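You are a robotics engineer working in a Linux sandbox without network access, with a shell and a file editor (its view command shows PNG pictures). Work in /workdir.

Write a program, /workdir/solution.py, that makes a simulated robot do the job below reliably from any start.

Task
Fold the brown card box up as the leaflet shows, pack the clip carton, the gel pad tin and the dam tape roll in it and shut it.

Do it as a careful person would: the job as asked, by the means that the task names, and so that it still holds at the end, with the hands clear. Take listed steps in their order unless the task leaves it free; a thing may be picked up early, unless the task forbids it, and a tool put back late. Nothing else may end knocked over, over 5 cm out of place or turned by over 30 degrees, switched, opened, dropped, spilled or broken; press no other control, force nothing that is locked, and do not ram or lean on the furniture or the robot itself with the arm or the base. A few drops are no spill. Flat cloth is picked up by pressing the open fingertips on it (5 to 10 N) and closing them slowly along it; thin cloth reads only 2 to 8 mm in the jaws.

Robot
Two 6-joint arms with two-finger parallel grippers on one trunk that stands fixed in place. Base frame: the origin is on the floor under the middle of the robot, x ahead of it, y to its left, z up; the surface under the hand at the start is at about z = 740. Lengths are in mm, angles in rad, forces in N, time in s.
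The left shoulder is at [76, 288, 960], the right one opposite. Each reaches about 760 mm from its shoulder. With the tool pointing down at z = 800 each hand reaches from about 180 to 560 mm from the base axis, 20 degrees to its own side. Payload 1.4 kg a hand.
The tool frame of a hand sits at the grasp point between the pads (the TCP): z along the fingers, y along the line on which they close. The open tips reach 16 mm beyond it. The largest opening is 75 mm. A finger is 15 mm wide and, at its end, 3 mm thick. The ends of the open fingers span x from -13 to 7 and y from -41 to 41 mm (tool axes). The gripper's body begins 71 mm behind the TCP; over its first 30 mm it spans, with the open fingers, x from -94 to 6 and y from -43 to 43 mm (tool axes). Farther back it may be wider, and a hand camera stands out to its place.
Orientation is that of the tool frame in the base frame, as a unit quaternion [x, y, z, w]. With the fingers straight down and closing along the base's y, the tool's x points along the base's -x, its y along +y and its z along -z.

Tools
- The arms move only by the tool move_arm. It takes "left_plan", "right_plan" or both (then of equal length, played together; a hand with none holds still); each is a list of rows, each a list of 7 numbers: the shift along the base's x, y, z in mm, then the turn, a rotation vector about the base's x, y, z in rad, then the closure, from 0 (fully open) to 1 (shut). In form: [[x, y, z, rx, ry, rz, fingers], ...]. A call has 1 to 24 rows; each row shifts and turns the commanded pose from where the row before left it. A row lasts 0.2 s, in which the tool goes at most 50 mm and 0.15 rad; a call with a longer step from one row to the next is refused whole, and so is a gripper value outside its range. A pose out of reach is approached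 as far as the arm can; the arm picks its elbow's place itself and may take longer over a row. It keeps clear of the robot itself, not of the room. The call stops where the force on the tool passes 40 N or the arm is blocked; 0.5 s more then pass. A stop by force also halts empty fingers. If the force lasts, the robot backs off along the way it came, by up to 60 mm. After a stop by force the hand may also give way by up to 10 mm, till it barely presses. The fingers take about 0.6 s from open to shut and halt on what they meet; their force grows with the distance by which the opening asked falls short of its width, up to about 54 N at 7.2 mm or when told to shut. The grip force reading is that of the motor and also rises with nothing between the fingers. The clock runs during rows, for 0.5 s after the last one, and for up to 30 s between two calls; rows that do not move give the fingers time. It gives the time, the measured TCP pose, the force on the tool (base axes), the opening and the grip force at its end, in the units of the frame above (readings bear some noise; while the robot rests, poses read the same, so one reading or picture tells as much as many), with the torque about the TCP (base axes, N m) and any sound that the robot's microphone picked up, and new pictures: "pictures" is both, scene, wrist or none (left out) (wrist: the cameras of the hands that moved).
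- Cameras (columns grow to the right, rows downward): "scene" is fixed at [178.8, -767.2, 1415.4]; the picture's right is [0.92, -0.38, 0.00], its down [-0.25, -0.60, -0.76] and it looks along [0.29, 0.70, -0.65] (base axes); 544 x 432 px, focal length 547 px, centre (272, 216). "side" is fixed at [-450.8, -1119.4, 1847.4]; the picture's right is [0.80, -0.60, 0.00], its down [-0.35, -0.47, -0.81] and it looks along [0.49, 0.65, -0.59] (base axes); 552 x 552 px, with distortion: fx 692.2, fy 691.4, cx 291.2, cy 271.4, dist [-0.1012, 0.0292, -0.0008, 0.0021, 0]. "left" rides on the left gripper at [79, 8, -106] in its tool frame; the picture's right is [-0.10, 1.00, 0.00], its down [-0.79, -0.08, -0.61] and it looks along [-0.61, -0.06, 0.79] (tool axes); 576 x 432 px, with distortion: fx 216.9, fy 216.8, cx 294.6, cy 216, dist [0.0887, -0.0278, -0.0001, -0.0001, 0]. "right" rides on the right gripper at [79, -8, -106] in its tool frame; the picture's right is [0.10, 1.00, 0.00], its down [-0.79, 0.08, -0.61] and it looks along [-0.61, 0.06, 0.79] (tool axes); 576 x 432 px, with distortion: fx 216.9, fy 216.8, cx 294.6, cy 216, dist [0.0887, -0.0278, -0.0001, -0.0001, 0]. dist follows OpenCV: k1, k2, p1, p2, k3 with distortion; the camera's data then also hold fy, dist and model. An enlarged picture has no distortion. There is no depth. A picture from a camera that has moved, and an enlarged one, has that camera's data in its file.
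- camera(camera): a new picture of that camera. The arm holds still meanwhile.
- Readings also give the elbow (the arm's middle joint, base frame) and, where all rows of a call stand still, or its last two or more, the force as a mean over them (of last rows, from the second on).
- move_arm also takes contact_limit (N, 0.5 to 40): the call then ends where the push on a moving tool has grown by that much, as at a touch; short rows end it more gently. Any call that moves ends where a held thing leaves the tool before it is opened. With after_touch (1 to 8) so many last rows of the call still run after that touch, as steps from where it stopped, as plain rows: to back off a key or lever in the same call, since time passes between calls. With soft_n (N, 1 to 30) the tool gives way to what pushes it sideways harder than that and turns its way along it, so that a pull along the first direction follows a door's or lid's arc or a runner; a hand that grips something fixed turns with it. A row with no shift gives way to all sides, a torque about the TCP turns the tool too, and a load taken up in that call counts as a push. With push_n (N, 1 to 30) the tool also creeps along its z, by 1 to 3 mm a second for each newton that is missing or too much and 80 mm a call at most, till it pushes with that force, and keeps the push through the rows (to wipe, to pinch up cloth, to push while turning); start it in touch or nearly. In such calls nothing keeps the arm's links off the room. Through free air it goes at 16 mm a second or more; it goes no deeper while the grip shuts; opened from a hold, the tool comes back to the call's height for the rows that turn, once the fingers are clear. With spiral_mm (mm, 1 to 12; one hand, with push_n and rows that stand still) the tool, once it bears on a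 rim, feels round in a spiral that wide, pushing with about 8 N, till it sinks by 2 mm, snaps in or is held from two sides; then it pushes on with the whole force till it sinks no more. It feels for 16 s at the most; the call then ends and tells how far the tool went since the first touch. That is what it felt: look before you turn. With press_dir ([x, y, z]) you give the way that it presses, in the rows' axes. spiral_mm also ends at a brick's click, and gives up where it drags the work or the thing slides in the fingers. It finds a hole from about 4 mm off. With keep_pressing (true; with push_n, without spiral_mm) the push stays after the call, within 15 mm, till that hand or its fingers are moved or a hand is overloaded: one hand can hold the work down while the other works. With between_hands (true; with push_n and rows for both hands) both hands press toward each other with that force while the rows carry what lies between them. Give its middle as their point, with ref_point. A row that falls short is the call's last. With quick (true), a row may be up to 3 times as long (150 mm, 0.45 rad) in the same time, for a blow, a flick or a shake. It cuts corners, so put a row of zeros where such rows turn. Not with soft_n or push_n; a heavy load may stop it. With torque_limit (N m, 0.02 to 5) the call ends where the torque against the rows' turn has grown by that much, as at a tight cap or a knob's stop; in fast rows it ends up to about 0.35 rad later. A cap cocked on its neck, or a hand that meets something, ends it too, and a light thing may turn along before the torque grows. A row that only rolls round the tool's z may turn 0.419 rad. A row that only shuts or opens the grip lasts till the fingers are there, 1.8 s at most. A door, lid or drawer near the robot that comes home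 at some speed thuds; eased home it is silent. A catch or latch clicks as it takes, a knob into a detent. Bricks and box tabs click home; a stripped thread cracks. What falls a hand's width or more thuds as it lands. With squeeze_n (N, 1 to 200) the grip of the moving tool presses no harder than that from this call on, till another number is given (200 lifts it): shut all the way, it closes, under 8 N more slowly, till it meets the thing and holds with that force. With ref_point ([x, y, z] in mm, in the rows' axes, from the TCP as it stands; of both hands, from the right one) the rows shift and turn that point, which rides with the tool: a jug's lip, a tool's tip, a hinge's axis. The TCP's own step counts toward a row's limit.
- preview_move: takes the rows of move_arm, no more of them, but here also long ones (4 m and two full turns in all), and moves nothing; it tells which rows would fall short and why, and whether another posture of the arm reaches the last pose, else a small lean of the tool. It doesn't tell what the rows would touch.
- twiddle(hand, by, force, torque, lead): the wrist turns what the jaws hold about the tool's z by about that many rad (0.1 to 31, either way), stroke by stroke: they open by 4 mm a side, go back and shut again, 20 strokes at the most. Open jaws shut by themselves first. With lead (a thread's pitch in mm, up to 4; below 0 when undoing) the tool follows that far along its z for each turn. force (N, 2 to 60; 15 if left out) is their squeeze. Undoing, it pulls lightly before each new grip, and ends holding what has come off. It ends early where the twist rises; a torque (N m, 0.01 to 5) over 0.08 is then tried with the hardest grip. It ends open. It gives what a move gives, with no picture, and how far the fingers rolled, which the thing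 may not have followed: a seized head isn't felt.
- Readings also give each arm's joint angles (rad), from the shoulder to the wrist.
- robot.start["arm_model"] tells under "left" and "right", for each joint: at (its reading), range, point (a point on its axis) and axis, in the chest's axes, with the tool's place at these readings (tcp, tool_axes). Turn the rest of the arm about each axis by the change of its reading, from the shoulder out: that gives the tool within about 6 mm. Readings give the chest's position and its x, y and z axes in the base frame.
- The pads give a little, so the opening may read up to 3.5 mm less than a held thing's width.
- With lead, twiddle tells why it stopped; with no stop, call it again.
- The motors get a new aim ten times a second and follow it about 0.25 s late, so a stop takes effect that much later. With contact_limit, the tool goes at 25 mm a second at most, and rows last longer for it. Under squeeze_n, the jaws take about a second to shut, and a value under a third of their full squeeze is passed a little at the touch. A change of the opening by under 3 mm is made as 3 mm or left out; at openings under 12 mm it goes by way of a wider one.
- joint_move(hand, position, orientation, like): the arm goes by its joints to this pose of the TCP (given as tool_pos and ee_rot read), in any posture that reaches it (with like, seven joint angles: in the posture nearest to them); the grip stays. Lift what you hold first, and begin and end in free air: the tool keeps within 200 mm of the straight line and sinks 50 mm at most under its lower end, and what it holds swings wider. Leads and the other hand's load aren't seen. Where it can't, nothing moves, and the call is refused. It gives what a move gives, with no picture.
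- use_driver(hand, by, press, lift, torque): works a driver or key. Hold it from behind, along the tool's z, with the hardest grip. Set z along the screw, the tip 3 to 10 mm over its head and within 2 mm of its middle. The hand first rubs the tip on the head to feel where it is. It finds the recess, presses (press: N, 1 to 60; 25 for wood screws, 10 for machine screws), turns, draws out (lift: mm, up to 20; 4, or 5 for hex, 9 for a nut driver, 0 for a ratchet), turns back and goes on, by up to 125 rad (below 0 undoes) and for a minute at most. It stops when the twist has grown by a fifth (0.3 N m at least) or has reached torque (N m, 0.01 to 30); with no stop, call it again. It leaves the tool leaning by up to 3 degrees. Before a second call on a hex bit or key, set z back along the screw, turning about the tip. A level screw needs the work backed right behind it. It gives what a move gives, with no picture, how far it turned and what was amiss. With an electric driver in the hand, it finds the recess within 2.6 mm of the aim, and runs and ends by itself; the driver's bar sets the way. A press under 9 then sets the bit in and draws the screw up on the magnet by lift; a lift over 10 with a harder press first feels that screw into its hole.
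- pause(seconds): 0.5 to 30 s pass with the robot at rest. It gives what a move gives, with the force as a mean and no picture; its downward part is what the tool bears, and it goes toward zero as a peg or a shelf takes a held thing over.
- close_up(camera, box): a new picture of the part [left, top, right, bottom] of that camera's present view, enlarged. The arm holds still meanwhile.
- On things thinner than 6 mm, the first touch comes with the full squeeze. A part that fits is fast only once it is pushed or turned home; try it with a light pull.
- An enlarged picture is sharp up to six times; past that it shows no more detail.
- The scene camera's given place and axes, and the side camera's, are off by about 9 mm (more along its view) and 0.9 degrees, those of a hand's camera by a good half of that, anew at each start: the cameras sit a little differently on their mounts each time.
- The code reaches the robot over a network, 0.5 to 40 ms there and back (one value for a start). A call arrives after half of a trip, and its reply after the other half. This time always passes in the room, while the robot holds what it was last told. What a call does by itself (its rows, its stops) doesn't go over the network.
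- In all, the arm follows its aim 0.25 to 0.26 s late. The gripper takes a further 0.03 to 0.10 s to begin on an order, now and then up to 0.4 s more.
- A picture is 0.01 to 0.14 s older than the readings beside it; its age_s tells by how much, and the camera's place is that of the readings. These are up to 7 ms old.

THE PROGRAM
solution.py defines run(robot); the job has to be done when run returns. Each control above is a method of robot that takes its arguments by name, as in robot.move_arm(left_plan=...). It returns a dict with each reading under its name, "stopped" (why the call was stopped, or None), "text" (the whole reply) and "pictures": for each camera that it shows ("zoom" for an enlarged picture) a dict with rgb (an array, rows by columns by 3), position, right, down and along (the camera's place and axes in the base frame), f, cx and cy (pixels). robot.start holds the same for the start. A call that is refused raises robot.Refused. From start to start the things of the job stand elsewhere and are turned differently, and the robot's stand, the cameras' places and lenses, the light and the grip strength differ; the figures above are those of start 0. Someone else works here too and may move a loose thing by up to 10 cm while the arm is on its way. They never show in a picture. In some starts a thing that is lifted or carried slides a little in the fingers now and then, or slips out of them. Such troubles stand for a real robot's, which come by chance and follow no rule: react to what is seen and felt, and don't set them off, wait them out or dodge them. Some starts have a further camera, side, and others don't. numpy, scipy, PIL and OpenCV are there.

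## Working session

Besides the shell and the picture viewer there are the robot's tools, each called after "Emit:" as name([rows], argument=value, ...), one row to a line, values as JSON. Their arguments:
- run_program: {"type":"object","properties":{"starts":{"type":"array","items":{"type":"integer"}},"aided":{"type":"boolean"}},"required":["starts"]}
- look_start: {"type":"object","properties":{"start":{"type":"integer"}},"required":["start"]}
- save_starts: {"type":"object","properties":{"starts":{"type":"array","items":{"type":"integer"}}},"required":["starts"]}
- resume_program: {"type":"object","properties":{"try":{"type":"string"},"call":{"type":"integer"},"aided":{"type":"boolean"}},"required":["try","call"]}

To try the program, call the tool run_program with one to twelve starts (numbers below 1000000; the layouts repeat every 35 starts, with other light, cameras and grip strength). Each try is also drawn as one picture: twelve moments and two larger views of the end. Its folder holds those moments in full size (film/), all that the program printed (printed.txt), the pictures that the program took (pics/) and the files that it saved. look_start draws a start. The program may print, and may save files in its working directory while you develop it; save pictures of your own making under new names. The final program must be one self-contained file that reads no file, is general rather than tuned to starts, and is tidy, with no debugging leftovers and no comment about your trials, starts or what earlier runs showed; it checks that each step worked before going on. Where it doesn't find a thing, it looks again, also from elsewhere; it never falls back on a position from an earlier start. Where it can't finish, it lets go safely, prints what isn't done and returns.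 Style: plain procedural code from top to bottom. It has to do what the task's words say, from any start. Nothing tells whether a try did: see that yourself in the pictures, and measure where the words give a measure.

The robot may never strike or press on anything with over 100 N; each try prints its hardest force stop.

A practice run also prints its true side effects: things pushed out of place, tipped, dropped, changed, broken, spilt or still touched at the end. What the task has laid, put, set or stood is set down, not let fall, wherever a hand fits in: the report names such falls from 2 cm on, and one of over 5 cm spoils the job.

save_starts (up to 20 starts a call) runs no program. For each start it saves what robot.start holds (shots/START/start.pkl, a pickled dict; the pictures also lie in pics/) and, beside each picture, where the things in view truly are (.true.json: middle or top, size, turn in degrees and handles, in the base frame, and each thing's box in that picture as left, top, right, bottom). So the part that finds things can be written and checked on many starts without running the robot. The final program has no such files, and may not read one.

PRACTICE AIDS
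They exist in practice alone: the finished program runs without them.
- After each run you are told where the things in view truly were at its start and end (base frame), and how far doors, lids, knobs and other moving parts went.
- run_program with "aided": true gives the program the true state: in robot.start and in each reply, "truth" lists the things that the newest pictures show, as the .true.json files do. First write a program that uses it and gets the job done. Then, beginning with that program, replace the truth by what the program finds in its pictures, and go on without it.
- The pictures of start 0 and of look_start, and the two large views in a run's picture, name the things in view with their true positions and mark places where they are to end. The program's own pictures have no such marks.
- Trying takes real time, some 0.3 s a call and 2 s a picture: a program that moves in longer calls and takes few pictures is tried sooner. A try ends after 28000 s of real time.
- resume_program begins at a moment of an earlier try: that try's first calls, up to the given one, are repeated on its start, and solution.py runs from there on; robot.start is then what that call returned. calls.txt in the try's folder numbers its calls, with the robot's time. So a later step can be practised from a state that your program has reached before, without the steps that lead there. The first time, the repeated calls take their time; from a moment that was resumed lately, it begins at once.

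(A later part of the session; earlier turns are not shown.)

```bash
cd /workdir && cat q8.py q4.py && cat dev.py dry2.py diff1.py t34.py t35.py
```

```text
# ---------------------------------------------------------------- seeing the things

SIZES = {'clip carton': (70, 45, 21), 'gel pad tin': (51, 51, 19), 'dam tape roll': (54, 54, 18)}
SURE = 0.72  # a match that needs no second look


def is_round(name):
    return SIZES[name][0] == SIZES[name][1]


def thing_points(name, spot):
    """Points round the lower and the upper rim of a thing at a spot (x, y, z of its underside, turn)."""
    length, width, height = SIZES[name]
    ring = np.array([about(UP, degrees)[:2, 0] for degrees in range(0, 360, 15)])
    if not is_round(name):
        ring /= np.abs(ring).max(1, keepdims=True)
    ring = ring * [length / 2, width / 2]
    return np.vstack([np.c_[ring, np.full(len(ring), z)] for z in (0, height)]) @ about(UP, spot[3]).T + spot[:3]


def thing_mask(name, cam):
    """1 where a picture has the thing's colour. The tin is blue, the tape black, the carton yellow or a pale glare."""
    smooth = cv2.GaussianBlur(cam['rgb'].astype(np.float32), (0, 0), 0.6)
    (red, green, blue), top = np.moveaxis(smooth, 2, 0), smooth.max(2)
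    if name == 'gel pad tin':
        return np.float32(blue - red > 0.28 * (top + 15))
    if name == 'dam tape roll':
        return np.float32((top < 0.5 * np.percentile(top, 70)) & (np.abs(brownness(cam['rgb'])) < 0.25))
    yellow = np.uint8(np.minimum(red, green) - blue - 1.2 * np.abs(red - green) > 0.17 * (top + 15))
    gain = smooth / np.median(smooth[top > np.percentile(top, 40)], 0)
    glare = (green > 235) | (gain[..., 1] > 1.1) & (gain[..., 0] - gain[..., 2] > 0.12) & (green > 0.83 * red)
    patches = cv2.connectedComponents(np.uint8(glare) & ~yellow)[1]
    areas = np.bincount(patches.ravel()) * ((cam['position'][2] - TABLE - SIZES[name][2]) / cam['focal'][0]) ** 2
    glare &= (areas[patches] < 5000) & np.isin(patches, patches[cv2.dilate(yellow, np.ones((7, 7))) > 0])
    return np.float32(cv2.morphologyEx(yellow | glare, cv2.MORPH_CLOSE, np.ones((3, 3))))


def thing_template(name, turn, x, y):
    """Weights for the points (x, y) round a thing's middle: above 0 where it has its colour, below 0 next to that."""
    length, width, _ = SIZES[name]
    u, v = np.tensordot(about(UP, -turn)[:2, :2], [x, y], 1)
    beyond = np.hypot(u, v) - width / 2 if is_round(name) else np.maximum(abs(u) - length / 2, abs(v) - width / 2)
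    bands = [(-11, -2, 1), (4, 14, -0.8), (-18, -13, -0.6)] if name == 'dam tape roll' else [(-99, -2, 1), (5, 14, -1)]
    parts = [((beyond > low) & (beyond < high), weight) for low, high, weight in bands]
    return np.float32(sum(weight * part / part.sum() for part, weight in parts))


def search_thing(name, cam, mask):
    """The best match (up to 1) for a thing on the table in one picture, and its spot."""
    step, half, options = 2, 26, []
    image, seen = top_view(cam, mask, TABLE + SIZES[name][2] * (1 if name == 'dam tape roll' else 0.5), step)
    image = np.pad(image * seen, half)
    x, y = np.meshgrid(*[np.arange(-half, half + 1) * step] * 2, indexing='ij')
    for turn in [0] if is_round(name) else range(0, 180, 15):
        score = cv2.matchTemplate(image, thing_template(name, turn, x, y), cv2.TM_CCORR)
        score[:int(S['edge'] / step)] = score[350:] = score[:, :65] = score[:, -65:] = -1
        i, j = np.unravel_index(score.argmax(), score.shape)
        options.append((score[i, j], vec(i * step, j * step - 700, TABLE, turn)))
    return best_of(options)


def fit_thing(name, cam, mask, spot):
    """Shift and turn a thing until its outline holds as much of its colour as can be. Gives that share and its spot."""
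    def outline(spot):
        hull = cv2.convexHull(np.int32((project(cam, thing_points(name, spot)) - low) * 64 - 8))
        return cv2.fillConvexPoly(np.zeros(patch.shape, np.uint8), hull, 1, shift=4)

    pixels = project(cam, thing_points(name, spot))
    low, high = (np.int32(np.clip(corner, 0, cam['size'])) for corner in (pixels.min(0) - 30, pixels.max(0) + 30))
    patch = cv2.resize(mask[low[1]:high[1], low[0]:high[0]], None, fx=4, fy=4)
    for size in (4, 4, 2, 2, 1, 1, 0.5):
        for step in [vec(1, 0, 0, 0), vec(0, 1, 0, 0)] + [vec(0, 0, 0, 2)] * (not is_round(name)):
            spots = [spot + step * size * k for k in (0, -1, 1)]
            spot = max(spots, key=lambda spot: ((patch - 0.5) * outline(spot)).sum())
    return (patch * outline(spot)).sum() / max(outline(spot).sum(), 1) * in_picture(cam, pixels, 0).mean(), spot


def spot_thing(name, cam):
    """How surely (up to 1) a picture shows a thing, and its spot. The steeper a view, the more it counts."""
    mask = thing_mask(name, cam)
    match, spot = search_thing(name, cam, mask)
    if match < 0.3:
        return 0, spot
    spot[2] += 3 * encloses(PANELS['base'][3], *((spot[:3] - S['box']['p']) @ S['box']['R'])[:2])
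    share, spot = fit_thing(name, cam, mask, spot)
    hole = 0.15 if name == 'dam tape roll' else 0
    return min(match + 0.15, share + hole) - 0.3 * (1 - unit(cam['position'] - spot[:3])[2]), spot


def find_things(*names):
    """Find things in the latest pictures. For those that don't show well, look again from one post after the other."""
    best = dict.fromkeys(names, (0, None))
    for post in (None, *POSTS):
        if post:
            S['cams'] = look_from(post)
        for name in names:
            if best[name][0] < SURE:
                best[name] = best_of([best[name], *(spot_thing(name, cam) for cam in S['cams'])])
        if all(match >= SURE for match, _ in best.values()):
            break
    for name, (match, spot) in best.items():
        if match < 0.5:
            raise Trouble(f'the {name} is not to be seen')
        S['things'][name] = spot

# ---------------------------------------------------------------- looking

def looking(hand):
    """The way point from which a hand's camera looks down aslant at the box, from the hand's own side."""
    s, middle = SIDE[hand], outline_points(S['box']).mean(0)
    place = [np.clip(middle[0] - 40, 330, 420), np.clip(middle[1], -80, 80) + 250 * s, 900]
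    return way(place, tool(80 * s, -10, 57 * s), 0, np.zeros(3), TIP)


def enlarged(cam, points):
    """A close-up of the part of the scene camera's view that holds these points."""
    pixels = project(cam, points)
    low, high = np.clip(pixels.min(0) - 12, 0, cam['size']), np.clip(pixels.max(0) + 12, 0, cam['size'])
    half = cam['size'] * np.clip(((high - low) / cam['size']).max(), 0.18, 1) / 2
    middle = np.clip((low + high) / 2, half, cam['size'] - half)
    part = [int(v) for v in (*(middle - half), *(middle + half))]
    return call('close_up', camera='scene', box=part)['pictures']['zoom']


def scene_camera(picture):
    return nudged(camera_of(picture), S['scene'])


def learn_scene():
    """Find by how much the scene camera is off, from the flat blank's outline in its latest picture."""
    picture = S['reply']['pictures']['scene']
    given, cam = camera_of(picture), scene_camera(picture)
    cam = align(align_roughly(cam, S['box'], 2.5), S['box'], (6, 4, 3, 2, 2))[0]
    close = camera_of(enlarged(cam, outline_points(S['box'])))
    cam = align(dict(close, position=cam['position'], axes=cam['axes']), S['box'], (6, 4, 3, 3))[0]
    S['scene'] = np.r_[cam['position'] - given['position'], rotvec(cam['axes'] @ given['axes'].T)]


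def look(ways, pictures):
    """Take the hands to their way points. Gives the cameras with their pictures, the scene's first."""
    travel(ways, hold=3, pictures=pictures)
    pictures = S['reply']['pictures']
    scene = [scene_camera(pictures['scene'])] if 'scene' in pictures else []
    return scene + [in_base(hand_view(h, pictures[h])) for h in HANDS if h in pictures]


def look_from(post):
    return look({h: parked(h, post) for h in HANDS}, 'both')


def find_blank():
    """Find the flat blank from afar, from one post after the other until it shows."""
    for post in POSTS:
        S['cams'] = look_from(post)
        for cam in S['cams']:
            box, match = search_box(cam, S['box'])
            if match > 0.65:
                return box
    raise Trouble('the flat box is not to be seen')


def table_edge(cams):
    """The x of the table's front edge: the line across at which darker ground gives way to the table's own shade."""
    step, middle, votes = 4, np.s_[:, 65:285], 0
    for cam in cams:
        light, seen = top_view(cam, np.log(cam['rgb'].mean(2, dtype=np.float32) + 5), TABLE, step)
        light, seen, card = light[middle], seen[middle], top_view(cam, card_mask(cam['rgb']), TABLE, step)[0][middle]
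        bare = seen & (cv2.erode(-card, np.ones((3, 3))) > 0.9)
        table = bare & (np.abs(light - np.median(light[85:140][bare[85:140]])) < 0.25)
        votes += ((light[3:93] - light[:90] > 0.12) & table[3:93] & table[9:99] & ~table[:90] & seen[:90]).sum(1)
    return (np.convolve(votes, np.ones(3), 'same').argmax() + 2) * step


def calibrate():
    """Learn from the flat blank where the fingers and all cameras truly are. It has to lie still meanwhile."""
    box = find_blank()
    for _ in range(3):
        S.update(box=box, views=[], spots=[place_of_box(box)])
        good = dict.fromkeys(HANDS, 0)
        for h in HANDS:
            for p, R in viewing_poses(h, 10):
                travel({h: way(p, R, at=TIP)}, hold=3, pictures='wrist')
                good[h] += learn_from(h, S['reply']['pictures'][h], 10 if good[h] < 2 else 4)
                if good[h] == 6:
                    break
            travel({h: parked(h)})
        before, box = box, find_blank()
        shifted = np.linalg.norm(outline_points(box) - outline_points(before), axis=1).max()
        if min(good.values()) >= 3 and shifted < 25:
            learn_scene()
            S['cams'][0] = scene_camera(S['reply']['pictures']['scene'])
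            S['edge'] = table_edge(S['cams'])
            return
    raise Trouble('the hands could not be calibrated on the flat box')


def recheck_calibration():
    """Improve the calibration from the poses in which the hands will look, with the flat blank at its working place."""
    S['spots'].append(place_of_box(S['box']))
    travel({h: looking(h) for h in HANDS}, hold=3, pictures='both')
    pictures = S['reply']['pictures']
    for h in HANDS:
        learn_from(h, pictures[h], 3)
    for h in HANDS:
        for p, R in viewing_poses(h, 2):
            travel({OTHER[h]: parked(OTHER[h]), h: way(p, R, 0, at=TIP)}, hold=3)
            learn_from(h, call('camera', camera=h)['pictures'][h], 3)
    travel({h: parked(h) for h in HANDS}, pictures='scene')
    learn_scene()


# ================= development aids
import pickle, os, time, sys
np.set_printoptions(precision=1, suppress=True, linewidth=200)
DEV = dict(calls=0, truth={}, log=[], obs=0, verbose=False)
LOG = open('log.txt', 'a') if 'runs' in os.getcwd() else sys.stdout
say = print
def print(*a, **k): say(*a, **k, file=LOG, flush=True)
class Spy:
    def __init__(s, robot): s.r = robot; s.start = robot.start; s.Refused = robot.Refused; note(robot.start)
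    def __getattr__(s, name):
        def call(**kw):
            r = getattr(s.r, name)(**kw); DEV['calls'] += 1; note(r)
            if r.get('stopped') or 'short by' in r['text']: print('   STOP', DEV['calls'], where(), r['stopped'], [l[:200] for l in r['text'].split('\n') if 'short by' in l])
            for l in r['text'].split('\n'):
                if 'heard' in l or 'click' in l: print('   SOUND', DEV['calls'], where(), l[:120])
            return r
        return call
def where():
    f = sys._getframe(1)
    while f and f.f_code.co_name in ('call', 'act', 'move', 'travel', 'where', 'settle', 'mv', 'look'): f = f.f_back
    return f'{f.f_code.co_name}:{f.f_lineno}'
def note(r):
    for t in r.get('truth', []) or []: DEV['truth'][t['name'].replace('brown card box', '').strip() or 'base'] = dict(t, call=DEV['calls'])
def save(name):
    pickle.dump(({k: v for k, v in S.items() if k != 'robot'}, DEV), open(f'ck_{name}.pkl', 'wb')); print('CHECKPOINT', name, 'call', DEV['calls'], 't', S['reply']['clock'], 'real', round(time.time() - T0))
def load(robot, path):
    s, d = pickle.load(open(path, 'rb')); S.clear(); S.update(s); DEV.update(d); S['robot'] = Spy(robot)
T0 = time.time()
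short = lambda n: ''.join(w[0] for w in n.split()) if n != 'lid' else n
def truth(tag='', cam='scene'):
    if cam: S['robot'].camera(camera=cam)
    T = DEV['truth']; seen = DEV.setdefault('seen', {}); b = T['base']
    print('  T', DEV['calls'], tag, b['centre'], b['yaw'], b['tilt'], ' '.join(f"{short(k)}={t['now']}" for k, t in sorted(T.items()) if 'now' in t and abs(t['now'] - seen.get(k, 0)) > 1))
    seen.update({k: t['now'] for k, t in T.items() if 'now' in t and abs(t['now'] - seen.get(k, 0)) > 1})
def true_box():
    T = DEV['truth']; tilted = T['base']['tilt'] > 4; P, Q = ([], []) if tilted else ([(0, 0)], [T['base']['centre'][:2]])
    for n in ('back wall',) if tilted else ('left side', 'right side', 'front wall', 'back wall'):
        if n in T and (tilted or T[n]['call'] == T['base']['call']): P.append(PANELS[n][1]); Q.append(T[n]['pivot'][:2])
    P = np.array(P, float); Q = np.array(Q, float)
    x = least_squares(lambda v: np.r_[((P @ about(UP, v[2])[:2, :2].T) + v[:2] - Q).ravel(), v[2] - T['base']['yaw']], [*Q[0], T['base']['yaw']]).x
    b = flat_box(*x)
    for n, i in INDEX.items():
        if n in T and 'now' in T[n]: b['angles'][i] = T[n]['now']
    if tilted: b['angles'][0] = T['base']['tilt']
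    return b
def true_thing(n):
    t = DEV['truth'][n]; return vec(*t['centre'][:2], t['centre'][2] - SIZES[n][2] / 2, t.get('yaw', 0))
def record(kind, **data):
    DEV['obs'] += 1
    pickle.dump(dict(data, kind=kind, true=true_box() if has_truth() else None, off=DEV.get('off'), things={n: true_thing(n) for n in SIZES if n in DEV['truth']}, step=DEV.get('step'), truth=DEV['truth'],
                     S={k: v for k, v in S.items() if k in ('box', 'things', 'cal', 'scene', 'edge', 'busy', 'locked')}, joints={h: read_joints(h) for h in HANDS}), open(f"obs_{DEV['obs']:03d}.pkl", 'wb'))
def zoom(P, rad, name='scene'):
    return enlarged(camera_of(S['lens']['scene']), np.asarray(P) + rad * np.vstack([np.eye(3), -np.eye(3)]))
def W(*v): b = S['box']; return b['p'] + b['R'] @ (vec(*v) - [0, 0, 1.5])
def hgap(): return round(float(gap_between(*[balls(*true_pose(h)) for h in HANDS])))
_move = move
def move(ways, **kw):
    if DEV['verbose'] and 'pictures' not in kw and sys._getframe(1).f_code.co_name in DEV['verbose']:
        _move(ways, pictures=DEV.get('pics', 'wrist'), **kw); r = S['reply']; A = S.get('axes', np.eye(3))
        T = DEV['truth']; i = lambda v: ' '.join(f'{x:.0f}' for x in v)
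        print('  ', where().split(':')[1], *[f"{h[0]} {i(local_place(h))} e {i((place_of(h, S['arm'][h]['at']) - S['arm'][h]['p'] - S['arm'][h]['R'] @ S['arm'][h]['at']) @ A)} w{r[h + '_width']:.1f}" for h in ways], 'F', i(S['arm'][list(ways)[0]]['force'] @ A), end=''); brief()
    else: _move(ways, **kw)
    if kw.get('squeeze_n') == SQUEEZE: print('   grasp', [(S['reply'][h + '_width'], S['reply'][h + '_grasp_force']) for h in ways])
_safely = safely
def safely(step, *a):
    if step not in (observe, travel): DEV['step'] = f"{step.__name__} {a[0]}"; save_quiet()
    return _safely(step, *a)
def save_quiet():
    pickle.dump(({k: v for k, v in S.items() if k != 'robot'}, DEV), open(f"ck_{DEV['calls']}.pkl", 'wb')); print('>', DEV['calls'], DEV['step'], 't', round(S['reply']['clock']))
STAGES = ['start', 'sides', 'ears', 'front', 'back', 'pack', 'shut']
def stages(first='start', last='shut'):
    for i in range(STAGES.index(first), STAGES.index(last) + 1):
        JOB[i][1](); save(STAGES[i])
def start(robot):
    begin(Spy(robot))
def autoload(robot, *paths):
    paths = [f'/workdir/runs/{p.split()[0]}/ck_{p.split()[1]}.pkl' for p in paths]
    gap = lambda r: abs(r['clock'] - robot.start['clock']) + np.abs(np.subtract(r['left_tool_pos'], robot.start['left_tool_pos'])).sum()
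    best = min((gap(pickle.load(open(p, 'rb'))[0]['reply']), p) for p in paths); load(robot, best[1]); print('loaded', best)
_run = run
def full(robot):
    try: _run(Spy(robot))
    finally: say([l.strip()[:150] for l in open('log.txt') if l.startswith(('Giving', 'The '))], 'drawn back', sum(l.startswith('Drawing') for l in open('log.txt')))

def brief():
    T = DEV['truth']; seen = DEV.setdefault('seen', {}); b = T['base']; pose = [round(v) for v in (*b['centre'], b['yaw'], b['tilt'])]
    moved = np.abs(np.subtract(pose, DEV.get('pose', 0))).max() > 1
    if moved: DEV['pose'] = pose
    print(' |', *pose * int(moved), ' '.join(f"{short(k)}={t['now']:.0f}" for k, t in sorted(T.items()) if 'now' in t and abs(t['now'] - seen.get(k, 0)) > 1.5))
    seen.update({k: t['now'] for k, t in T.items() if 'now' in t and abs(t['now'] - seen.get(k, 0)) > 1.5})
_hold_down = hold_down
def hold_down(hand, *a): _hold_down(hand, *a); r = S['reply']; print('   hold', hand, r[hand + '_ft_force'], round(local_place(hand)[2], 1))
"""python dry2.py CK 'code': plays code with ideal outcomes"""
import sys,pickle,numpy as np
from scipy.spatial.transform import Rotation as Rot
G={}; exec(''.join(open('/workdir/'+f+'.py').read() for f in 'q1 q2 q3 q4 q7 q8 q5 q6'.split()),G); S=G['S']
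np.set_printoptions(precision=0,suppress=True,linewidth=200)
class Fake:
    class Refused(Exception): pass
    def __getattr__(s,n): return lambda **kw: dict(S['reply'],stopped=None,text='')
S.update(pickle.load(open(sys.argv[1],'rb'))[0]); S['robot']=Fake(); om=G['move']
def mv(ways,**kw):
    w={h:x if isinstance(x,list) else [x] for h,x in ways.items()}
    path=G['sample'](w,kw.get('speed',200),kw.get('turn',.65)); info=[]; fr=sys._getframe(1)
    while fr.f_code.co_name in('travel','lift_off','let_go','hold_down','take_from_end','grip_card'): fr=fr.f_back
    om(ways,**kw); r=S['reply']=dict(S['reply'])
    for h in path:
        m=min(G['margin'](h,s['p'],s['R']) for s in path[h]); e=min((G['balls'](s['p'],s['R'])[:,0]-G['BALLS'][:,3]).min() for s in path[h]); a=S['arm'][h]
        low=min((G['balls'](s['p'],s['R'])[2:,2]-G['BALLS'][2:,3]).min() for s in path[h])-740
        q=G['joints_for'](h,a['p'],a['R']); p,R=G['forward'](h,q)[:2]; r[h+'_tool_pos']=p; r[h+'_ee_rot']=Rot.from_matrix(R).as_quat(); r[h+'_width']=6
        tips=[(a['p']+a['R']@[0,k*37.5*(1-a['grip']),16]-S.get('origin',0))@S.get('axes',np.eye(3)) for k in (1,-1)]
        info.append(f"{h[0]} m={m:.2f} x={e:.0f} low={low:.0f} tips {tips[0]} {tips[1]} lean {np.degrees(np.arccos(-a['R'][2,2])):.0f} cmd-off {np.linalg.norm(a['sent'][0]-p):.0f}")
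    n=len(next(iter(path.values()))); pose=lambda h,i:(path[h][i] if h in path else S['arm'][h])
    g=min(G['gap_between'](*[G['balls'](pose(h,i)['p'],pose(h,i)['R']) for h in G['HANDS']]) for i in range(n))
    print(fr.f_lineno,' | '.join(info),f'gap={g:.0f}')
G['move']=mv; G['settle']=lambda *a,**k:None
exec(sys.argv[2],G)
"""old against new on checkpoints with an ideal robot"""
import sys,pickle,glob,copy,numpy as np,traceback
from scipy.spatial.transform import Rotation as Rot
def loadns(d):
    G={}; exec(compile(''.join(open(f'/workdir/{d}{f}.py').read() for f in 'q1 q2 q3 q4 q7 q8 q5 q6'.split()),d+'all','exec'),G); return G
O,N=loadns('old/'),loadns('')
class Fake:
    class Refused(Exception): pass
    def __init__(s,G,width): s.G=G; s.log=[]; s.width=width; s.pose={h:G['S']['arm'][h]['sent'] for h in G['HANDS']}
    def __getattr__(s,n):
        def f(**kw):
            s.log.append((n,kw)); r=dict(s.G['S']['reply'],stopped=None,text='')
            for h in s.G['HANDS']:
                if h+'_plan' in kw:
                    p,R=s.pose[h]
                    for row in kw[h+'_plan']: p=p+row[:3]; R=Rot.from_rotvec(row[3:6]).as_matrix()@R
                    s.pose[h]=p,R; r[h+'_tool_pos']=np.round(p+[0,0,-1],1); r[h+'_ee_rot']=Rot.from_matrix(R).as_quat(); r[h+'_width']=s.width
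            r['pictures']={h:None for h in s.G['HANDS']}
            return r
        return f
def play(G,ck,step,arg):
    S=G['S']; S.clear(); S.update(copy.deepcopy(ck)); name=arg if arg in G['SIZES'] else None
    S['robot']=Fake(G,G['SIZES'][name][1] if name else 6)
    G['spot_thing']=lambda n,cam:(1,S['things'][n]+[1,1,0,1]); G['in_base']=lambda v:None; G['hand_view']=lambda h,p:None
    if step=='carry': a=(arg,G['packed_spot'](arg))
    elif step=='set_aside': a=(arg,G['place_for']('sides'))
    elif arg.startswith('['): a=(np.array([float(x) for x in arg.strip('[]').split()]),)
    else: a=('front wall' if step=='press_tabs' and G is N else arg,)
    try: G[step](*a); end='ok'
    except G['Trouble'] as t: end=str(t)
    return S['robot'].log,end,S['box']
from collections import Counter
res=Counter()
for d in sys.argv[1:]:
    for f in sorted(glob.glob(f'runs/{d}/ck_[0-9]*.pkl')):
        ck,dev=pickle.load(open(f,'rb')); step,arg=dev['step'].split(' ',1)
        (a,ea,ba),(b,eb,bb)=play(O,ck,step,arg),play(N,ck,step,arg)
        same=len(a)==len(b) and ea==eb and all(x[0]==y[0] and x[1].keys()==y[1].keys() and all(np.shape(x[1][k])==np.shape(y[1][k]) and (x[1][k]==y[1][k] if isinstance(x[1][k],str) else np.allclose(x[1][k],y[1][k],atol=1e-5)) for k in x[1]) for x,y in zip(a,b)) and all(np.allclose(ba[k],bb[k],atol=1e-5) for k in ba)
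        res[step,same,ea]+=1
        if not same: print('DIFF',f,step,arg,len(a),len(b),ea,eb)
for k,v in sorted(res.items()): print(k,v)
import pickle,re,numpy as np
from scipy.optimize import minimize
G={}; exec(''.join(open('/workdir/'+f+'.py').read() for f in 'q1 q2 q3'.split()),G); globals().update({k:G[k] for k in ('forward','balls','BALLS','SIDE')})
np.set_printoptions(precision=0,suppress=True,linewidth=200)
out=pickle.load(open('runs/101_start24/prev.pkl','rb'))
bad=np.array(['short' in o[5] for o in out]); sh=np.array([float(re.search(r'short by ([\d.]+)',o[5])[1]) if 'short by' in o[5] else 0 for o in out])
P=np.array([o[1] for o in out]); R=np.array([o[2] for o in out]); J=np.array([forward(o[0],o[3])[2] for o in out])
def boxd(X,b):
    d=np.stack([X[...,0]-b[0],np.abs(X[...,1])-b[1],np.maximum(X[...,2]-b[2],b[3]-X[...,2])],-1)
    return np.linalg.norm(np.maximum(d,0),axis=-1)+np.minimum(d.max(-1),0)
B0=np.array([[-3,40,8,8],[-15,42,-25,15],[-35,38,-55,25],[-75,25,-85,25],[-10,25,-85,25],[-44,0,-130,45],[40,0,-115,15],[85,0,-115,22],[-44,0,-175,44]],float); K=len(B0)
def model(v,parts=False):
    bl=v[4:4+4*K].reshape(K,4); d=[]
    for s in (1,-1): d.append(boxd(P[:,None]+np.einsum('nij,kj->nki',R,bl[:,:3]*[1,s,1]),v[:4])-bl[:,3])
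    d=np.c_[np.minimum(*d),boxd(J[:,3],v[:4])-v[-1]]
    return d if parts else -2*np.log(np.exp(-np.clip(d,-300,300)/2).sum(1))
v0=np.r_[150,420,860,800,B0.ravel(),50]
def loss(v): d=model(v); return np.logaddexp(0,np.where(bad,d,-d)/2).sum()+(((v-v0)/np.r_[[100]*4,[8]*(4*K),30])**2).sum()
r=minimize(loss,v0,method='L-BFGS-B',options=dict(maxfun=40000,eps=1e-4)); v=r.x; print(r.fun,v[:4],'\n',v[4:-1].reshape(K,4),v[-1]); d=model(v); parts=model(v,True)
print('errors',((d<0)!=bad).sum(),'worst bad',np.sort(d[bad])[-12:],'worst good',np.sort(d[~bad])[:12],np.bincount(parts.argmin(1)[bad]))
for i in np.argsort(-d*bad)[:8]: print(out[i][0][0],P[i],round(d[i]),sh[i],parts[i].argmin(),J[i,3],np.round(out[i][3],1).tolist(),out[i][5][28:45])
import sys,pickle,numpy as np
exec(''.join(open('/workdir/'+f+'.py').read() for f in 'q1 q2 q3 q4 q7 q8 q5 q6'.split()))
S['cal']={h:np.zeros(17) for h in HANDS}
HULL=np.array([[1,36,14,10],[-9,42,-31,19],[-38,37,-50,27],[-74,31,-79,31],[-9,31,-73,32],[-44,0,-130,45],[86,0,-127,16],[-42,0,-175,41]],float)
HULL=np.vstack([HULL,HULL*[1,-1,1,1]])
def gap(p,R):
    d=np.abs(p+HULL[:,:3]@R.T-[0,0,827])-[159,429,38]
    return (np.linalg.norm(np.maximum(d,0),axis=1)-HULL[:,3]).min()
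def e2(h,p,R):
    g=(gap(p,R)-8)/40
    return g if g<0.2 else min(margin(h,p,R)/0.3,g,1)
def ok(p,R): return any(min(e2(h,p,R),e2(h,p-75*R[:,2],R),e2(h,p+18*UP,R))>0.2 for h in (('right','left') if p[1]>-330 else ('right',)))
outs=eval(sys.argv[1]); acr=eval(sys.argv[2])
print('     '+''.join('%-14d'%y for y in range(0,-601,-100)))
for x in (160,180,200,230,270,560,600,640,680,720,760):
    line=''
    for y in range(0,-601,-100):
        p=vec(x,y,760); line+=''.join('#' if any(ok(p,about(UP,t+k)@tool(0,o,a)) for a in acr for o in outs for k in (0,180)) else '.' for t in range(0,180,15))+'  '
    print(x,line,flush=True)
```

```bash
cd /workdir && sed -n 1,260p q5.py
```

```text
# ---------------------------------------------------------------- moving the box about

MIDDLE = vec(0, 56, 0)  # of the flat blank
SLIDE_POINTS = ([vec(x, y, 0) for y in (-140, -95, -40, 10, 50, 95, 150, 210) for x in (-60, 0, 60)]
                + [vec(x, y, 0) for x in (-112, 112) for y in (-40, 40)])  # where a fingertip may bear on it


def on_the_way(place, part):
    """The box so far along its way to a place (x, y, turn)."""
    box = S['box']
    first, last = box['p'] + box['R'] @ MIDDLE, vec(*place[:2], TABLE + 1.5) + about(UP, place[2]) @ MIDDLE
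    R = about(UP, part * wrap(place[2] - heading(box['R'][:, 0]))) @ box['R']
    return dict(box, p=first + (last - first) * part - R @ MIDDLE, R=R)


def lies_at(place, reach, turn):
    off = place_of_box(S['box']) - place
    return np.linalg.norm(off[:2]) < reach and abs(wrap(off[2])) < turn


def sliding(point, place, part):
    """Where a fingertip on a point of the flat blank is, so far along the blank's way to a place."""
    box = on_the_way(place, part)
    return box['p'] + box['R'] @ point + 3 * UP


def slide_holds(hand, place, share):
    """How a fingertip can draw the blank for a share of its way: a mark, the point, the axes, and the hand's balls."""
    def mark(p, R):
        q = joints_for(hand, p, R)
        wrist = 0 if q is None else forward(hand, q)[2][3, 0]
        return min(ease(hand, p, R), (wrist - 205) / 60)

    s, holds = SIDE[hand], []
    turns = tool(0, -20, 25 * s), tool(-50 * s, -10, 20 * s), tool(-60 * s, 5, 15 * s), tool(-40 * s, -25, 35 * s)
    for point in SLIDE_POINTS:
        path = [sliding(point, place, part) for part in np.linspace(0, share, 4)]
        if min(p[0] for p in path) > S['edge'] + 15:
            best, R = best_of((min(mark(p - R @ TIP, R) for p in path), R) for R in turns)
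            holds.append((best, point, R, np.array([balls(p - R @ TIP, R) for p in path])))
    return holds


def plan_slide(place):
    """The share of the blank's way that one hold of both hands allows, with each hand's point and axes."""
    for share in (1, 0.7, 0.5, 0.3):
        lefts, rights = (slide_holds(h, place, share) for h in HANDS)
        pairs = [(min(a[0], b[0], gap_between(a[3], b[3]).min() / 50, np.linalg.norm(a[1] - b[1]) / 200,
                      (a[3][:, 0, 1] - b[3][:, 0, 1]).min() / 60), a, b) for a in lefts for b in rights]
        mark, left, right = best_of(pairs, [0] * 3)
        if mark > 0.5:
            return share, dict(left=left[1], right=right[1]), dict(left=left[2], right=right[2])
    raise Trouble('the blank lies out of the reach of both hands')


def slide_blank(place):
    """Draw the flat blank towards a place with a fingertip of each hand, as far as one hold allows."""
    def spot(hand, part):
        return sliding(point[hand], place, part * share)

    share, point, axes = plan_slide(place)
    travel({h: way(spot(h, 0) + 10 * UP, axes[h], 1, at=TIP) for h in HANDS})
    move({h: [way(spot(h, 0)), way(force=-10 * UP)] for h in HANDS}, speed=40)
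    pull = {h: 5 * unit(spot(h, 1) - spot(h, 0.9)) - 10 * UP for h in HANDS}
    move({h: [way(spot(h, part), force=pull[h]) for part in np.linspace(0, 1, 9)[1:]] for h in HANDS}, speed=80)
    for _ in range(3):
        miss = {h: (spot(h, 1) - place_of(h)) * [1, 1, 0] for h in HANDS}
        if max(map(np.linalg.norm, miss.values())) < 4:
            break
        move({h: way(force=S['arm'][h]['force'] + np.clip(0.3 * miss[h], -3, 3)) for h in HANDS})
    left, right = (place_of(h) for h in HANDS)
    turn = wrap(heading(left - right) - heading(point['left'] - point['right']))
    middle = (left + right - about(UP, turn) @ (point['left'] + point['right'])) / 2
    S['box'] = dict(flat_box(*middle[:2], turn), angles=S['box']['angles'])
    move({h: [way(force=np.zeros(3)), way(*eased(h, place_of(h) + 80 * UP, axes[h]))] for h in HANDS})


def grip_card(hand, least=0.8):
    """Shut a hand, and check that there is card in it."""
    move({hand: way(grip=1)}, hold=4, squeeze_n=200)
    if not least < read_width(hand) < least + 8:
        raise Trouble(f'the {hand} hand missed the card')


def side_holds():
    """The poses, in the box's own axes, in which a hand has room to take a raised side wall."""
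    box = S['box']
    edges = (outline_points(box) - box['p']) @ box['R']
    walls = [x for x, name in ((-87, 'left side'), (87, 'right side')) if angle(name) > 70]
    holds = [(vec(x, y, 30), tool(bulge, 0, lean))
             for x in walls for y in (-25, 0, 25) for bulge in (90, -90) for lean in range(-45, 46, 15)]
    return [(p, R) for p, R in holds if clearance(p, R, 34, edges[np.abs(edges[:, 0] - p[0]) > 9]) > 6]


def shift_by_side(place):
    """Take the box by a side wall and slide it towards a place, as far as one hold allows."""
    def rating(hand, point, R):
        return min(-3 * R[2, 2] - 1.5, *(ease(hand, t + T @ point, T @ R) for t, T in checks)) - abs(point[1]) / 1000

    holds = side_holds()
    for share in (1, 0.7, 0.5, 0.3):
        boxes = [on_the_way(place, part) for part in np.linspace(0, share, 7)]
        checks = [(b['p'], b['R']) for b in boxes] + [(b['p'] + 110 * UP, b['R']) for b in (boxes[0], boxes[-1])]
        mark, hand, point, R = best_of([(rating(h, *hold), h, *hold) for h in HANDS for hold in holds], [0] * 4)
        if mark > 0.5:
            break
    else:
        raise Trouble('the box is out of reach')
    (p, turn), *poses = [(b['p'] + b['R'] @ point, b['R'] @ R) for b in boxes]
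    travel({OTHER[hand]: parked(OTHER[hand]),
            hand: [way(p - 60 * turn[:, 2], turn, closure(34), at=np.zeros(3)), way(p)]})
    grip_card(hand)
    move({hand: [way(*pose, force=-2.5 * UP) for pose in poses]}, speed=100, turn=0.5)
    S['box'] = boxes[-1]
    let_go(hand, 26)


def on_front(box):
    """The pose in which the right hand holds the front wall. It leans less than a tilted tray."""
    p = pose_on(box, 'base', vec(24, -65.5, 35), np.eye(3))[0]
    return p, box['R'] @ about([-1, 0, 0], 0.6 * box['angles'][0]) @ tool(0, -42)


def follow_holder():
    """The tray is where the hand that holds it has got to."""
    shift = place_of('right', np.zeros(3)) - on_front(S['box'])[0]
    S['box'] = dict(S['box'], p=S['box']['p'] + shift * [1, 1, 0])


def hold_front(place):
    """The right hand takes the tray by its front wall, sets it level, slides it to a place and holds it down there."""
    box, tilted = S['box'], bool(angle('base') > 3)
    if 'right' not in S['busy']:
        p, R = on_front(box)
        travel({'right': way(p - 45 * R[:, 2], R, closure(44), at=np.zeros(3))})
        settle('right', within=2)
        move({'right': way(p)}, speed=60)
        grip_card('right', 5)
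        S['busy'].add('right')
    level = [way(*on_front(changed(box, base=tilt))) for tilt in np.linspace(angle('base'), 0, 5)[1:]] * tilted
    S['box'] = changed(on_the_way(place, 1), base=0, back_wall=angle('back wall') - 5 * tilted)
    move({'right': level + [way(force=-3 * UP), way(*on_front(S['box'])), way(force=-12 * UP)]}, speed=80, turn=0.5)
    follow_holder()


def shift_by_front(place):
    hold_front(place)
    let_go('right')


# ---------------------------------------------------------------- moves about a crease

def work_at(name):
    """Take a panel's crease as the origin of `local`. Gives the hand on that panel's side, then the other."""
    _, point, axis, _ = PANELS[name]
    along = S['box']['R'] @ [*axis, 0]
    out = np.cross(UP, along)
    along = along * np.sign(along[0])
    S['origin'], S['axes'] = S['box']['p'] + S['box']['R'] @ [*point, 0], np.column_stack([out, along, UP])
    return ('left', 'right') if out[1] > 0 else ('right', 'left')


def local(p=None, R=None, grip=None, force=None, at=None):
    """A way point in the crease's axes: out along the flat panel, along the crease away from the robot, and up."""
    axes = S['axes']
    mirror = vec(1, np.sign(np.linalg.det(axes)), 1)
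    return way(None if p is None else S['origin'] + axes @ p, None if R is None else axes @ R * mirror, grip,
               None if force is None else axes @ force, None if at is None else at * mirror)


def local_place(hand):
    return (place_of(hand, S['arm'][hand]['at']) - S['origin']) @ S['axes']


def polar(radius, degrees, along=0):
    return vec(radius * np.cos(np.radians(degrees)), along, radius * np.sin(np.radians(degrees)))


def pad_corner(R, opening):
    """In the tool's axes, the lowest point of the pad's end on the finger that lies inside the crease."""
    return vec(6 * np.clip(-R[2, 0] / 0.1, -1, 1), -np.sign(R[0, 1]) * opening / 2, 16)


def hold_down(hand, place, opening):
    """Press the card onto the table with both fingertips."""
    travel({hand: local(place + 12 * UP, tool(0, -40), closure(opening), at=TIP)})
    move({hand: [local(place + 4 * UP), local(force=-18 * UP)]}, speed=40)


def let_set():
    """Keep a crease bent for a while, so that it springs back less."""
    act('pause', seconds=7)


# ---------------------------------------------------------------- the sides and their ears

def pry_up(name):
    """Raise a flat side wall's edge: one fingertip bears just inside the crease, the other nips the edge and lifts."""
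    hand = work_at(name)[0]
    R, opening, spot = tool(90, 4, -18), 62.5, vec(-7.5, 25, 1.5)
    travel({hand: local(spot + 7.5 * UP, R, closure(opening), at=pad_corner(R, opening))})
    settle(hand)
    move({hand: [local(spot), local(force=-20 * UP)]}, speed=30)
    move({hand: local(grip=1)}, hold=6, squeeze_n=12)
    move({hand: local(spot, tool(90, -38, -18), at=pad_corner(R, read_width(hand)))}, turn=0.4, hold=12)
    move({hand: local(spot, tool(90, -22, -18))}, turn=0.4)
    move({hand: local(spot, grip=closure(70), at=pad_corner(R, 70), force=-3 * UP) | dict(seconds=0.8)}, squeeze_n=200)
    S['box'] = changed(S['box'], **{name: 17})
    lift_off(hand)


def push_over(name):
    """Get a fingertip under a raised side wall and bend it far over, while the other hand holds the base down."""
    def pushing(degrees, force):
        radius, lean = 49.5 * np.interp(degrees, [30, 110], [0.77, 0.68]), np.interp(degrees, [50, 160], [50, 15])
        return local(polar(radius, degrees - 7, 25), tool(90, lean), force=polar(force, degrees + 90))

    (hand, holder), top, force = work_at(name), 150, 2.5
    travel({hand: local([61.5, 25, 8], tool(90, 50), 1, at=TIP)})
    hold_down(holder, vec(-112, 25, 0), 20)
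    move({hand: [pushing(degrees, np.interp(degrees, [20, 60], [0, force])) for degrees in (17, 32, 47, 62)]}, speed=40)
    for aim in (80, 100, 120, 136, top, top, top):
        move({hand: pushing(aim, force + 0.3)}, speed=40)
        short = aim - 7 - heading(local_place(hand)[::2])
        force = np.clip(force + 0.15 * short, 1, 10)
        if aim == top and abs(short) < 3:
            break
    let_set()
    move({hand: [pushing(degrees, 0) for degrees in np.linspace(top, 80, 5)] + [local([60, 25, 90])]}, speed=60)
    S['box'] = changed(S['box'], **{name: 83})
    lift_off(holder)


def fold_ear(name):
    """Take an ear by its faces and turn it well past the right angle, while the other hand holds the blank down."""
    def turned(degrees, R):
        return pose_on(changed(box, **{name: degrees, side: max(angle(side), 88)}), name, point, R)

    s, end = np.sign(PANELS[name][3][0])
    hand, holder = work_at('back wall' if end > 0 else 'front wall')
    box, side, point, now, top, options = S['box'], PANELS[name][0], vec(126 * s, 114 * end, 0), angle(name), 154, []
    for face in (1, -1):
        for lean in (0, -12, 12, -24, 24):
            for first in (0, 8, 16):
                R = about(UP, lean) @ frame([-s, 0, 0], [0, 0, face])
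                poses = [turned(degrees, R) for degrees in np.linspace(now + first, top, 10)]
                mark = min(ease(hand, p + lift * UP, turn) for p, turn in poses for lift in (0, 70))
                options.append((mark - first / 100 - abs(lean) / 100, R, first, poses))
    _, R, first, ((_, turn), *poses) = best_of(options)
    p = pose_on(changed(box, **{name: now + first}), name, point, R)[0]
    hold_down(holder, vec(-215, 25, 0), 60)
    travel({hand: [way(p + 50 * UP, turn, closure(44), at=np.zeros(3)), way(p)]})
    settle(hand)
    grip_card(hand)
    move({hand: [way(*pose) for pose in poses]}, turn=0.6, hold=3)
    let_set()
    move({hand: [way(*turned(degrees, R)) for degrees in np.linspace(top, 94, 5)[1:]]}, turn=0.6)
    S['box'] = changed(box, **{name: 90})
```

```bash
cd /workdir && for d in runs/099_*; do echo "== $d"; cat $d/printed.txt | cut -c1-160 | head -12; done; ls runs/099_start24 | head; cat sm.py; ls runs | tail -30
```

```text
== runs/099_start23
Drawing back: a move was cut short (stopped in row 2 (right hand): the force on the tool passed its limit at 40 N (the readings are from after the stop); the co
The box is folded, packed and shut.
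== runs/099_start24
Drawing back: there is no free spot for the clip carton
Drawing back: there is no free spot for the clip carton
Drawing back: there is no free spot for the clip carton
Drawing back: there is no free spot for the clip carton
Drawing back: there is no free spot for the clip carton
Giving up: the clip carton is in the way. Not done: making room for the box, folding the sides up, folding the ears in, rolling the front wall, folding the back
== runs/099_start25
The box is folded, packed and shut.
== runs/099_start26
Drawing back: a move was cut short (stopped in row 18 (right hand): the arm was blocked (hand on something outside); the commanded pose is now the measured one)
Drawing back: a move was cut short (stopped in row 16 (right hand): the force on the tool passed its limit at 40 N (the readings are from after the stop); the c
The box is folded, packed and shut.
== runs/099_start27
The box is folded, packed and shut.
== runs/099_start28
Drawing back: a move was cut short (out of reach)
Drawing back: a move was cut short (out of reach)
The box is folded, packed and shut.
== runs/099_start29
Drawing back: the hand missed the gel pad tin
Drawing back: a move was cut short (out of reach)
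Drawing back: a move was cut short (out of reach)
Drawing back: a move was cut short (out of reach)
Drawing back: a move was cut short (out of reach)
Giving up: the gel pad tin is in the way. Not done: making room for the box, folding the sides up, folding the ears in, rolling the front wall, folding the back
== runs/099_start30
Drawing back: the hand missed the clip carton
Drawing back: a move was cut short (stopped in row 12 (right hand): the held thing left the tool; the commanded pose is now the measured one)
The box is folded, packed and shut.
== runs/099_start31
The box is folded, packed and shut.
== runs/099_start32
Drawing back: a move was cut short (out of reach)
Drawing back: the hand missed the gel pad tin
The box is folded, packed and shut.
== runs/099_start33
The box is folded, packed and shut.
== runs/099_start34
The box is folded, packed and shut.
calls.txt
film
film.png
pics
printed.txt
solution.py
import sys,glob,re
for d in sorted(sum([glob.glob(f'/workdir/runs/{a}*') for a in sys.argv[1:]],[])):
    L=open(d+'/log.txt').read().split('\n'); out=[]; steps=[]; prev=None
    for i,l in enumerate(L):
        l=l.strip()
        if l.startswith('>'):
            w=l.split(); cur=' '.join(w[2:-2]); call=w[1]; steps.append(cur)
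            if cur==prev and not cur.startswith('slide'): out.append(f'again {call} {cur[:40]} after: {last[:110]}')
            prev=cur
        elif l.startswith('seen'):
            last=l; m=re.search(r'err (\S+) (\S+) (\S+)(.*)',l)
            if float(l.split()[2])<0.5 or m and (abs(float(m[1]))>3.5 or abs(float(m[2]))>3.5 or abs(float(m[3]))>1.6 or any(abs(int(a)-int(b))>9 for a,b in re.findall(r':(-?\d+)\((-?\d+)\)',m[4]))): out.append(f'{call} {cur[:24]}: {l[:150]}')
        elif l.startswith(('found','hover')):
            last=l
            if any(abs(int(a))>5 or abs(int(b))>5 or abs(int(c))>6 for a,b,c in re.findall(r'err (-?\d+) (-?\d+) (-?\d+)',l)) and l.startswith('hover') or 'TILT' in l or any(abs(int(a))>14 or abs(int(b))>14 for a,b,c in re.findall(r'err (-?\d+) (-?\d+) (-?\d+)',l)): out.append(l[:170])
        elif l.startswith('STOP'):
            if 'press_along' not in l or 'left the tool' not in l: out.append(re.sub(r'\(the readings.*|; the commanded.*','',l)[:150])
        elif l.startswith(('Drawing','Giving','The ')) and 'cut short' not in l: out.append(l[:150])
    print('==',d.split('/')[-1],len(steps),'steps; last:',prev,'|',last[:120] if steps else ''); print('\n'.join('  '+o for o in out))
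095_start112
095_start116
095_start118
095_start119
095_start120
095_start121
095_start122
095_start124
095_start125
095_start127
096_start122
097_start124
098_start106
098_start114
098_start156
098_start160
099_start23
099_start24
099_start25
099_start26
099_start27
099_start28
099_start29
099_start30
099_start31
099_start32
099_start33
099_start34
101_start24
101_start29
```

```bash
cd /workdir && grep -h "STOP" runs/09[0-7]_*/log.txt | cut -c1-230 | grep -i "short" | sed 's/STOP [0-9]* //' | awk '{print substr($0,1,200)}' | head -40
```

```text
   slide_blank:1071 None ["right hand out of reach, approached as far as the arm can: row 4 (row 4: the arm would meet the robot's body; short by 4.0 mm and 0.0 rad)"]
   back_off:733 None ["right hand out of reach, approached as far as the arm can: row 7 (row 7: the arm would meet the robot's body; short by 17.0 mm and 0.0 rad)"]
```

```bash
cd /workdir && for s in 28 32 23 26; do echo == $s; grep -n -i "short\|stopped\|blocked" runs/099_start$s/calls.txt | cut -c1-260 | head -8; done; head -5 runs/099_start28/calls.txt | cut -c1-300; cat runs/099_start23/printed.txt runs/099_start26/printed.txt
```

```text
== 28
== 32
== 23
== 26
1 4.2 s move_arm
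2 10.0 s move_arm
3 14.2 s move_arm
4 19.5 s move_arm
5 25.9 s move_arm
Drawing back: a move was cut short (stopped in row 2 (right hand): the force on the tool passed its limit at 40 N (the readings are from after the stop); the commanded pose is now the measured one)
The box is folded, packed and shut.
Drawing back: a move was cut short (stopped in row 18 (right hand): the arm was blocked (hand on something outside); the commanded pose is now the measured one)
Drawing back: a move was cut short (stopped in row 16 (right hand): the force on the tool passed its limit at 40 N (the readings are from after the stop); the commanded pose is now the measured one)
The box is folded, packed and shut.
```

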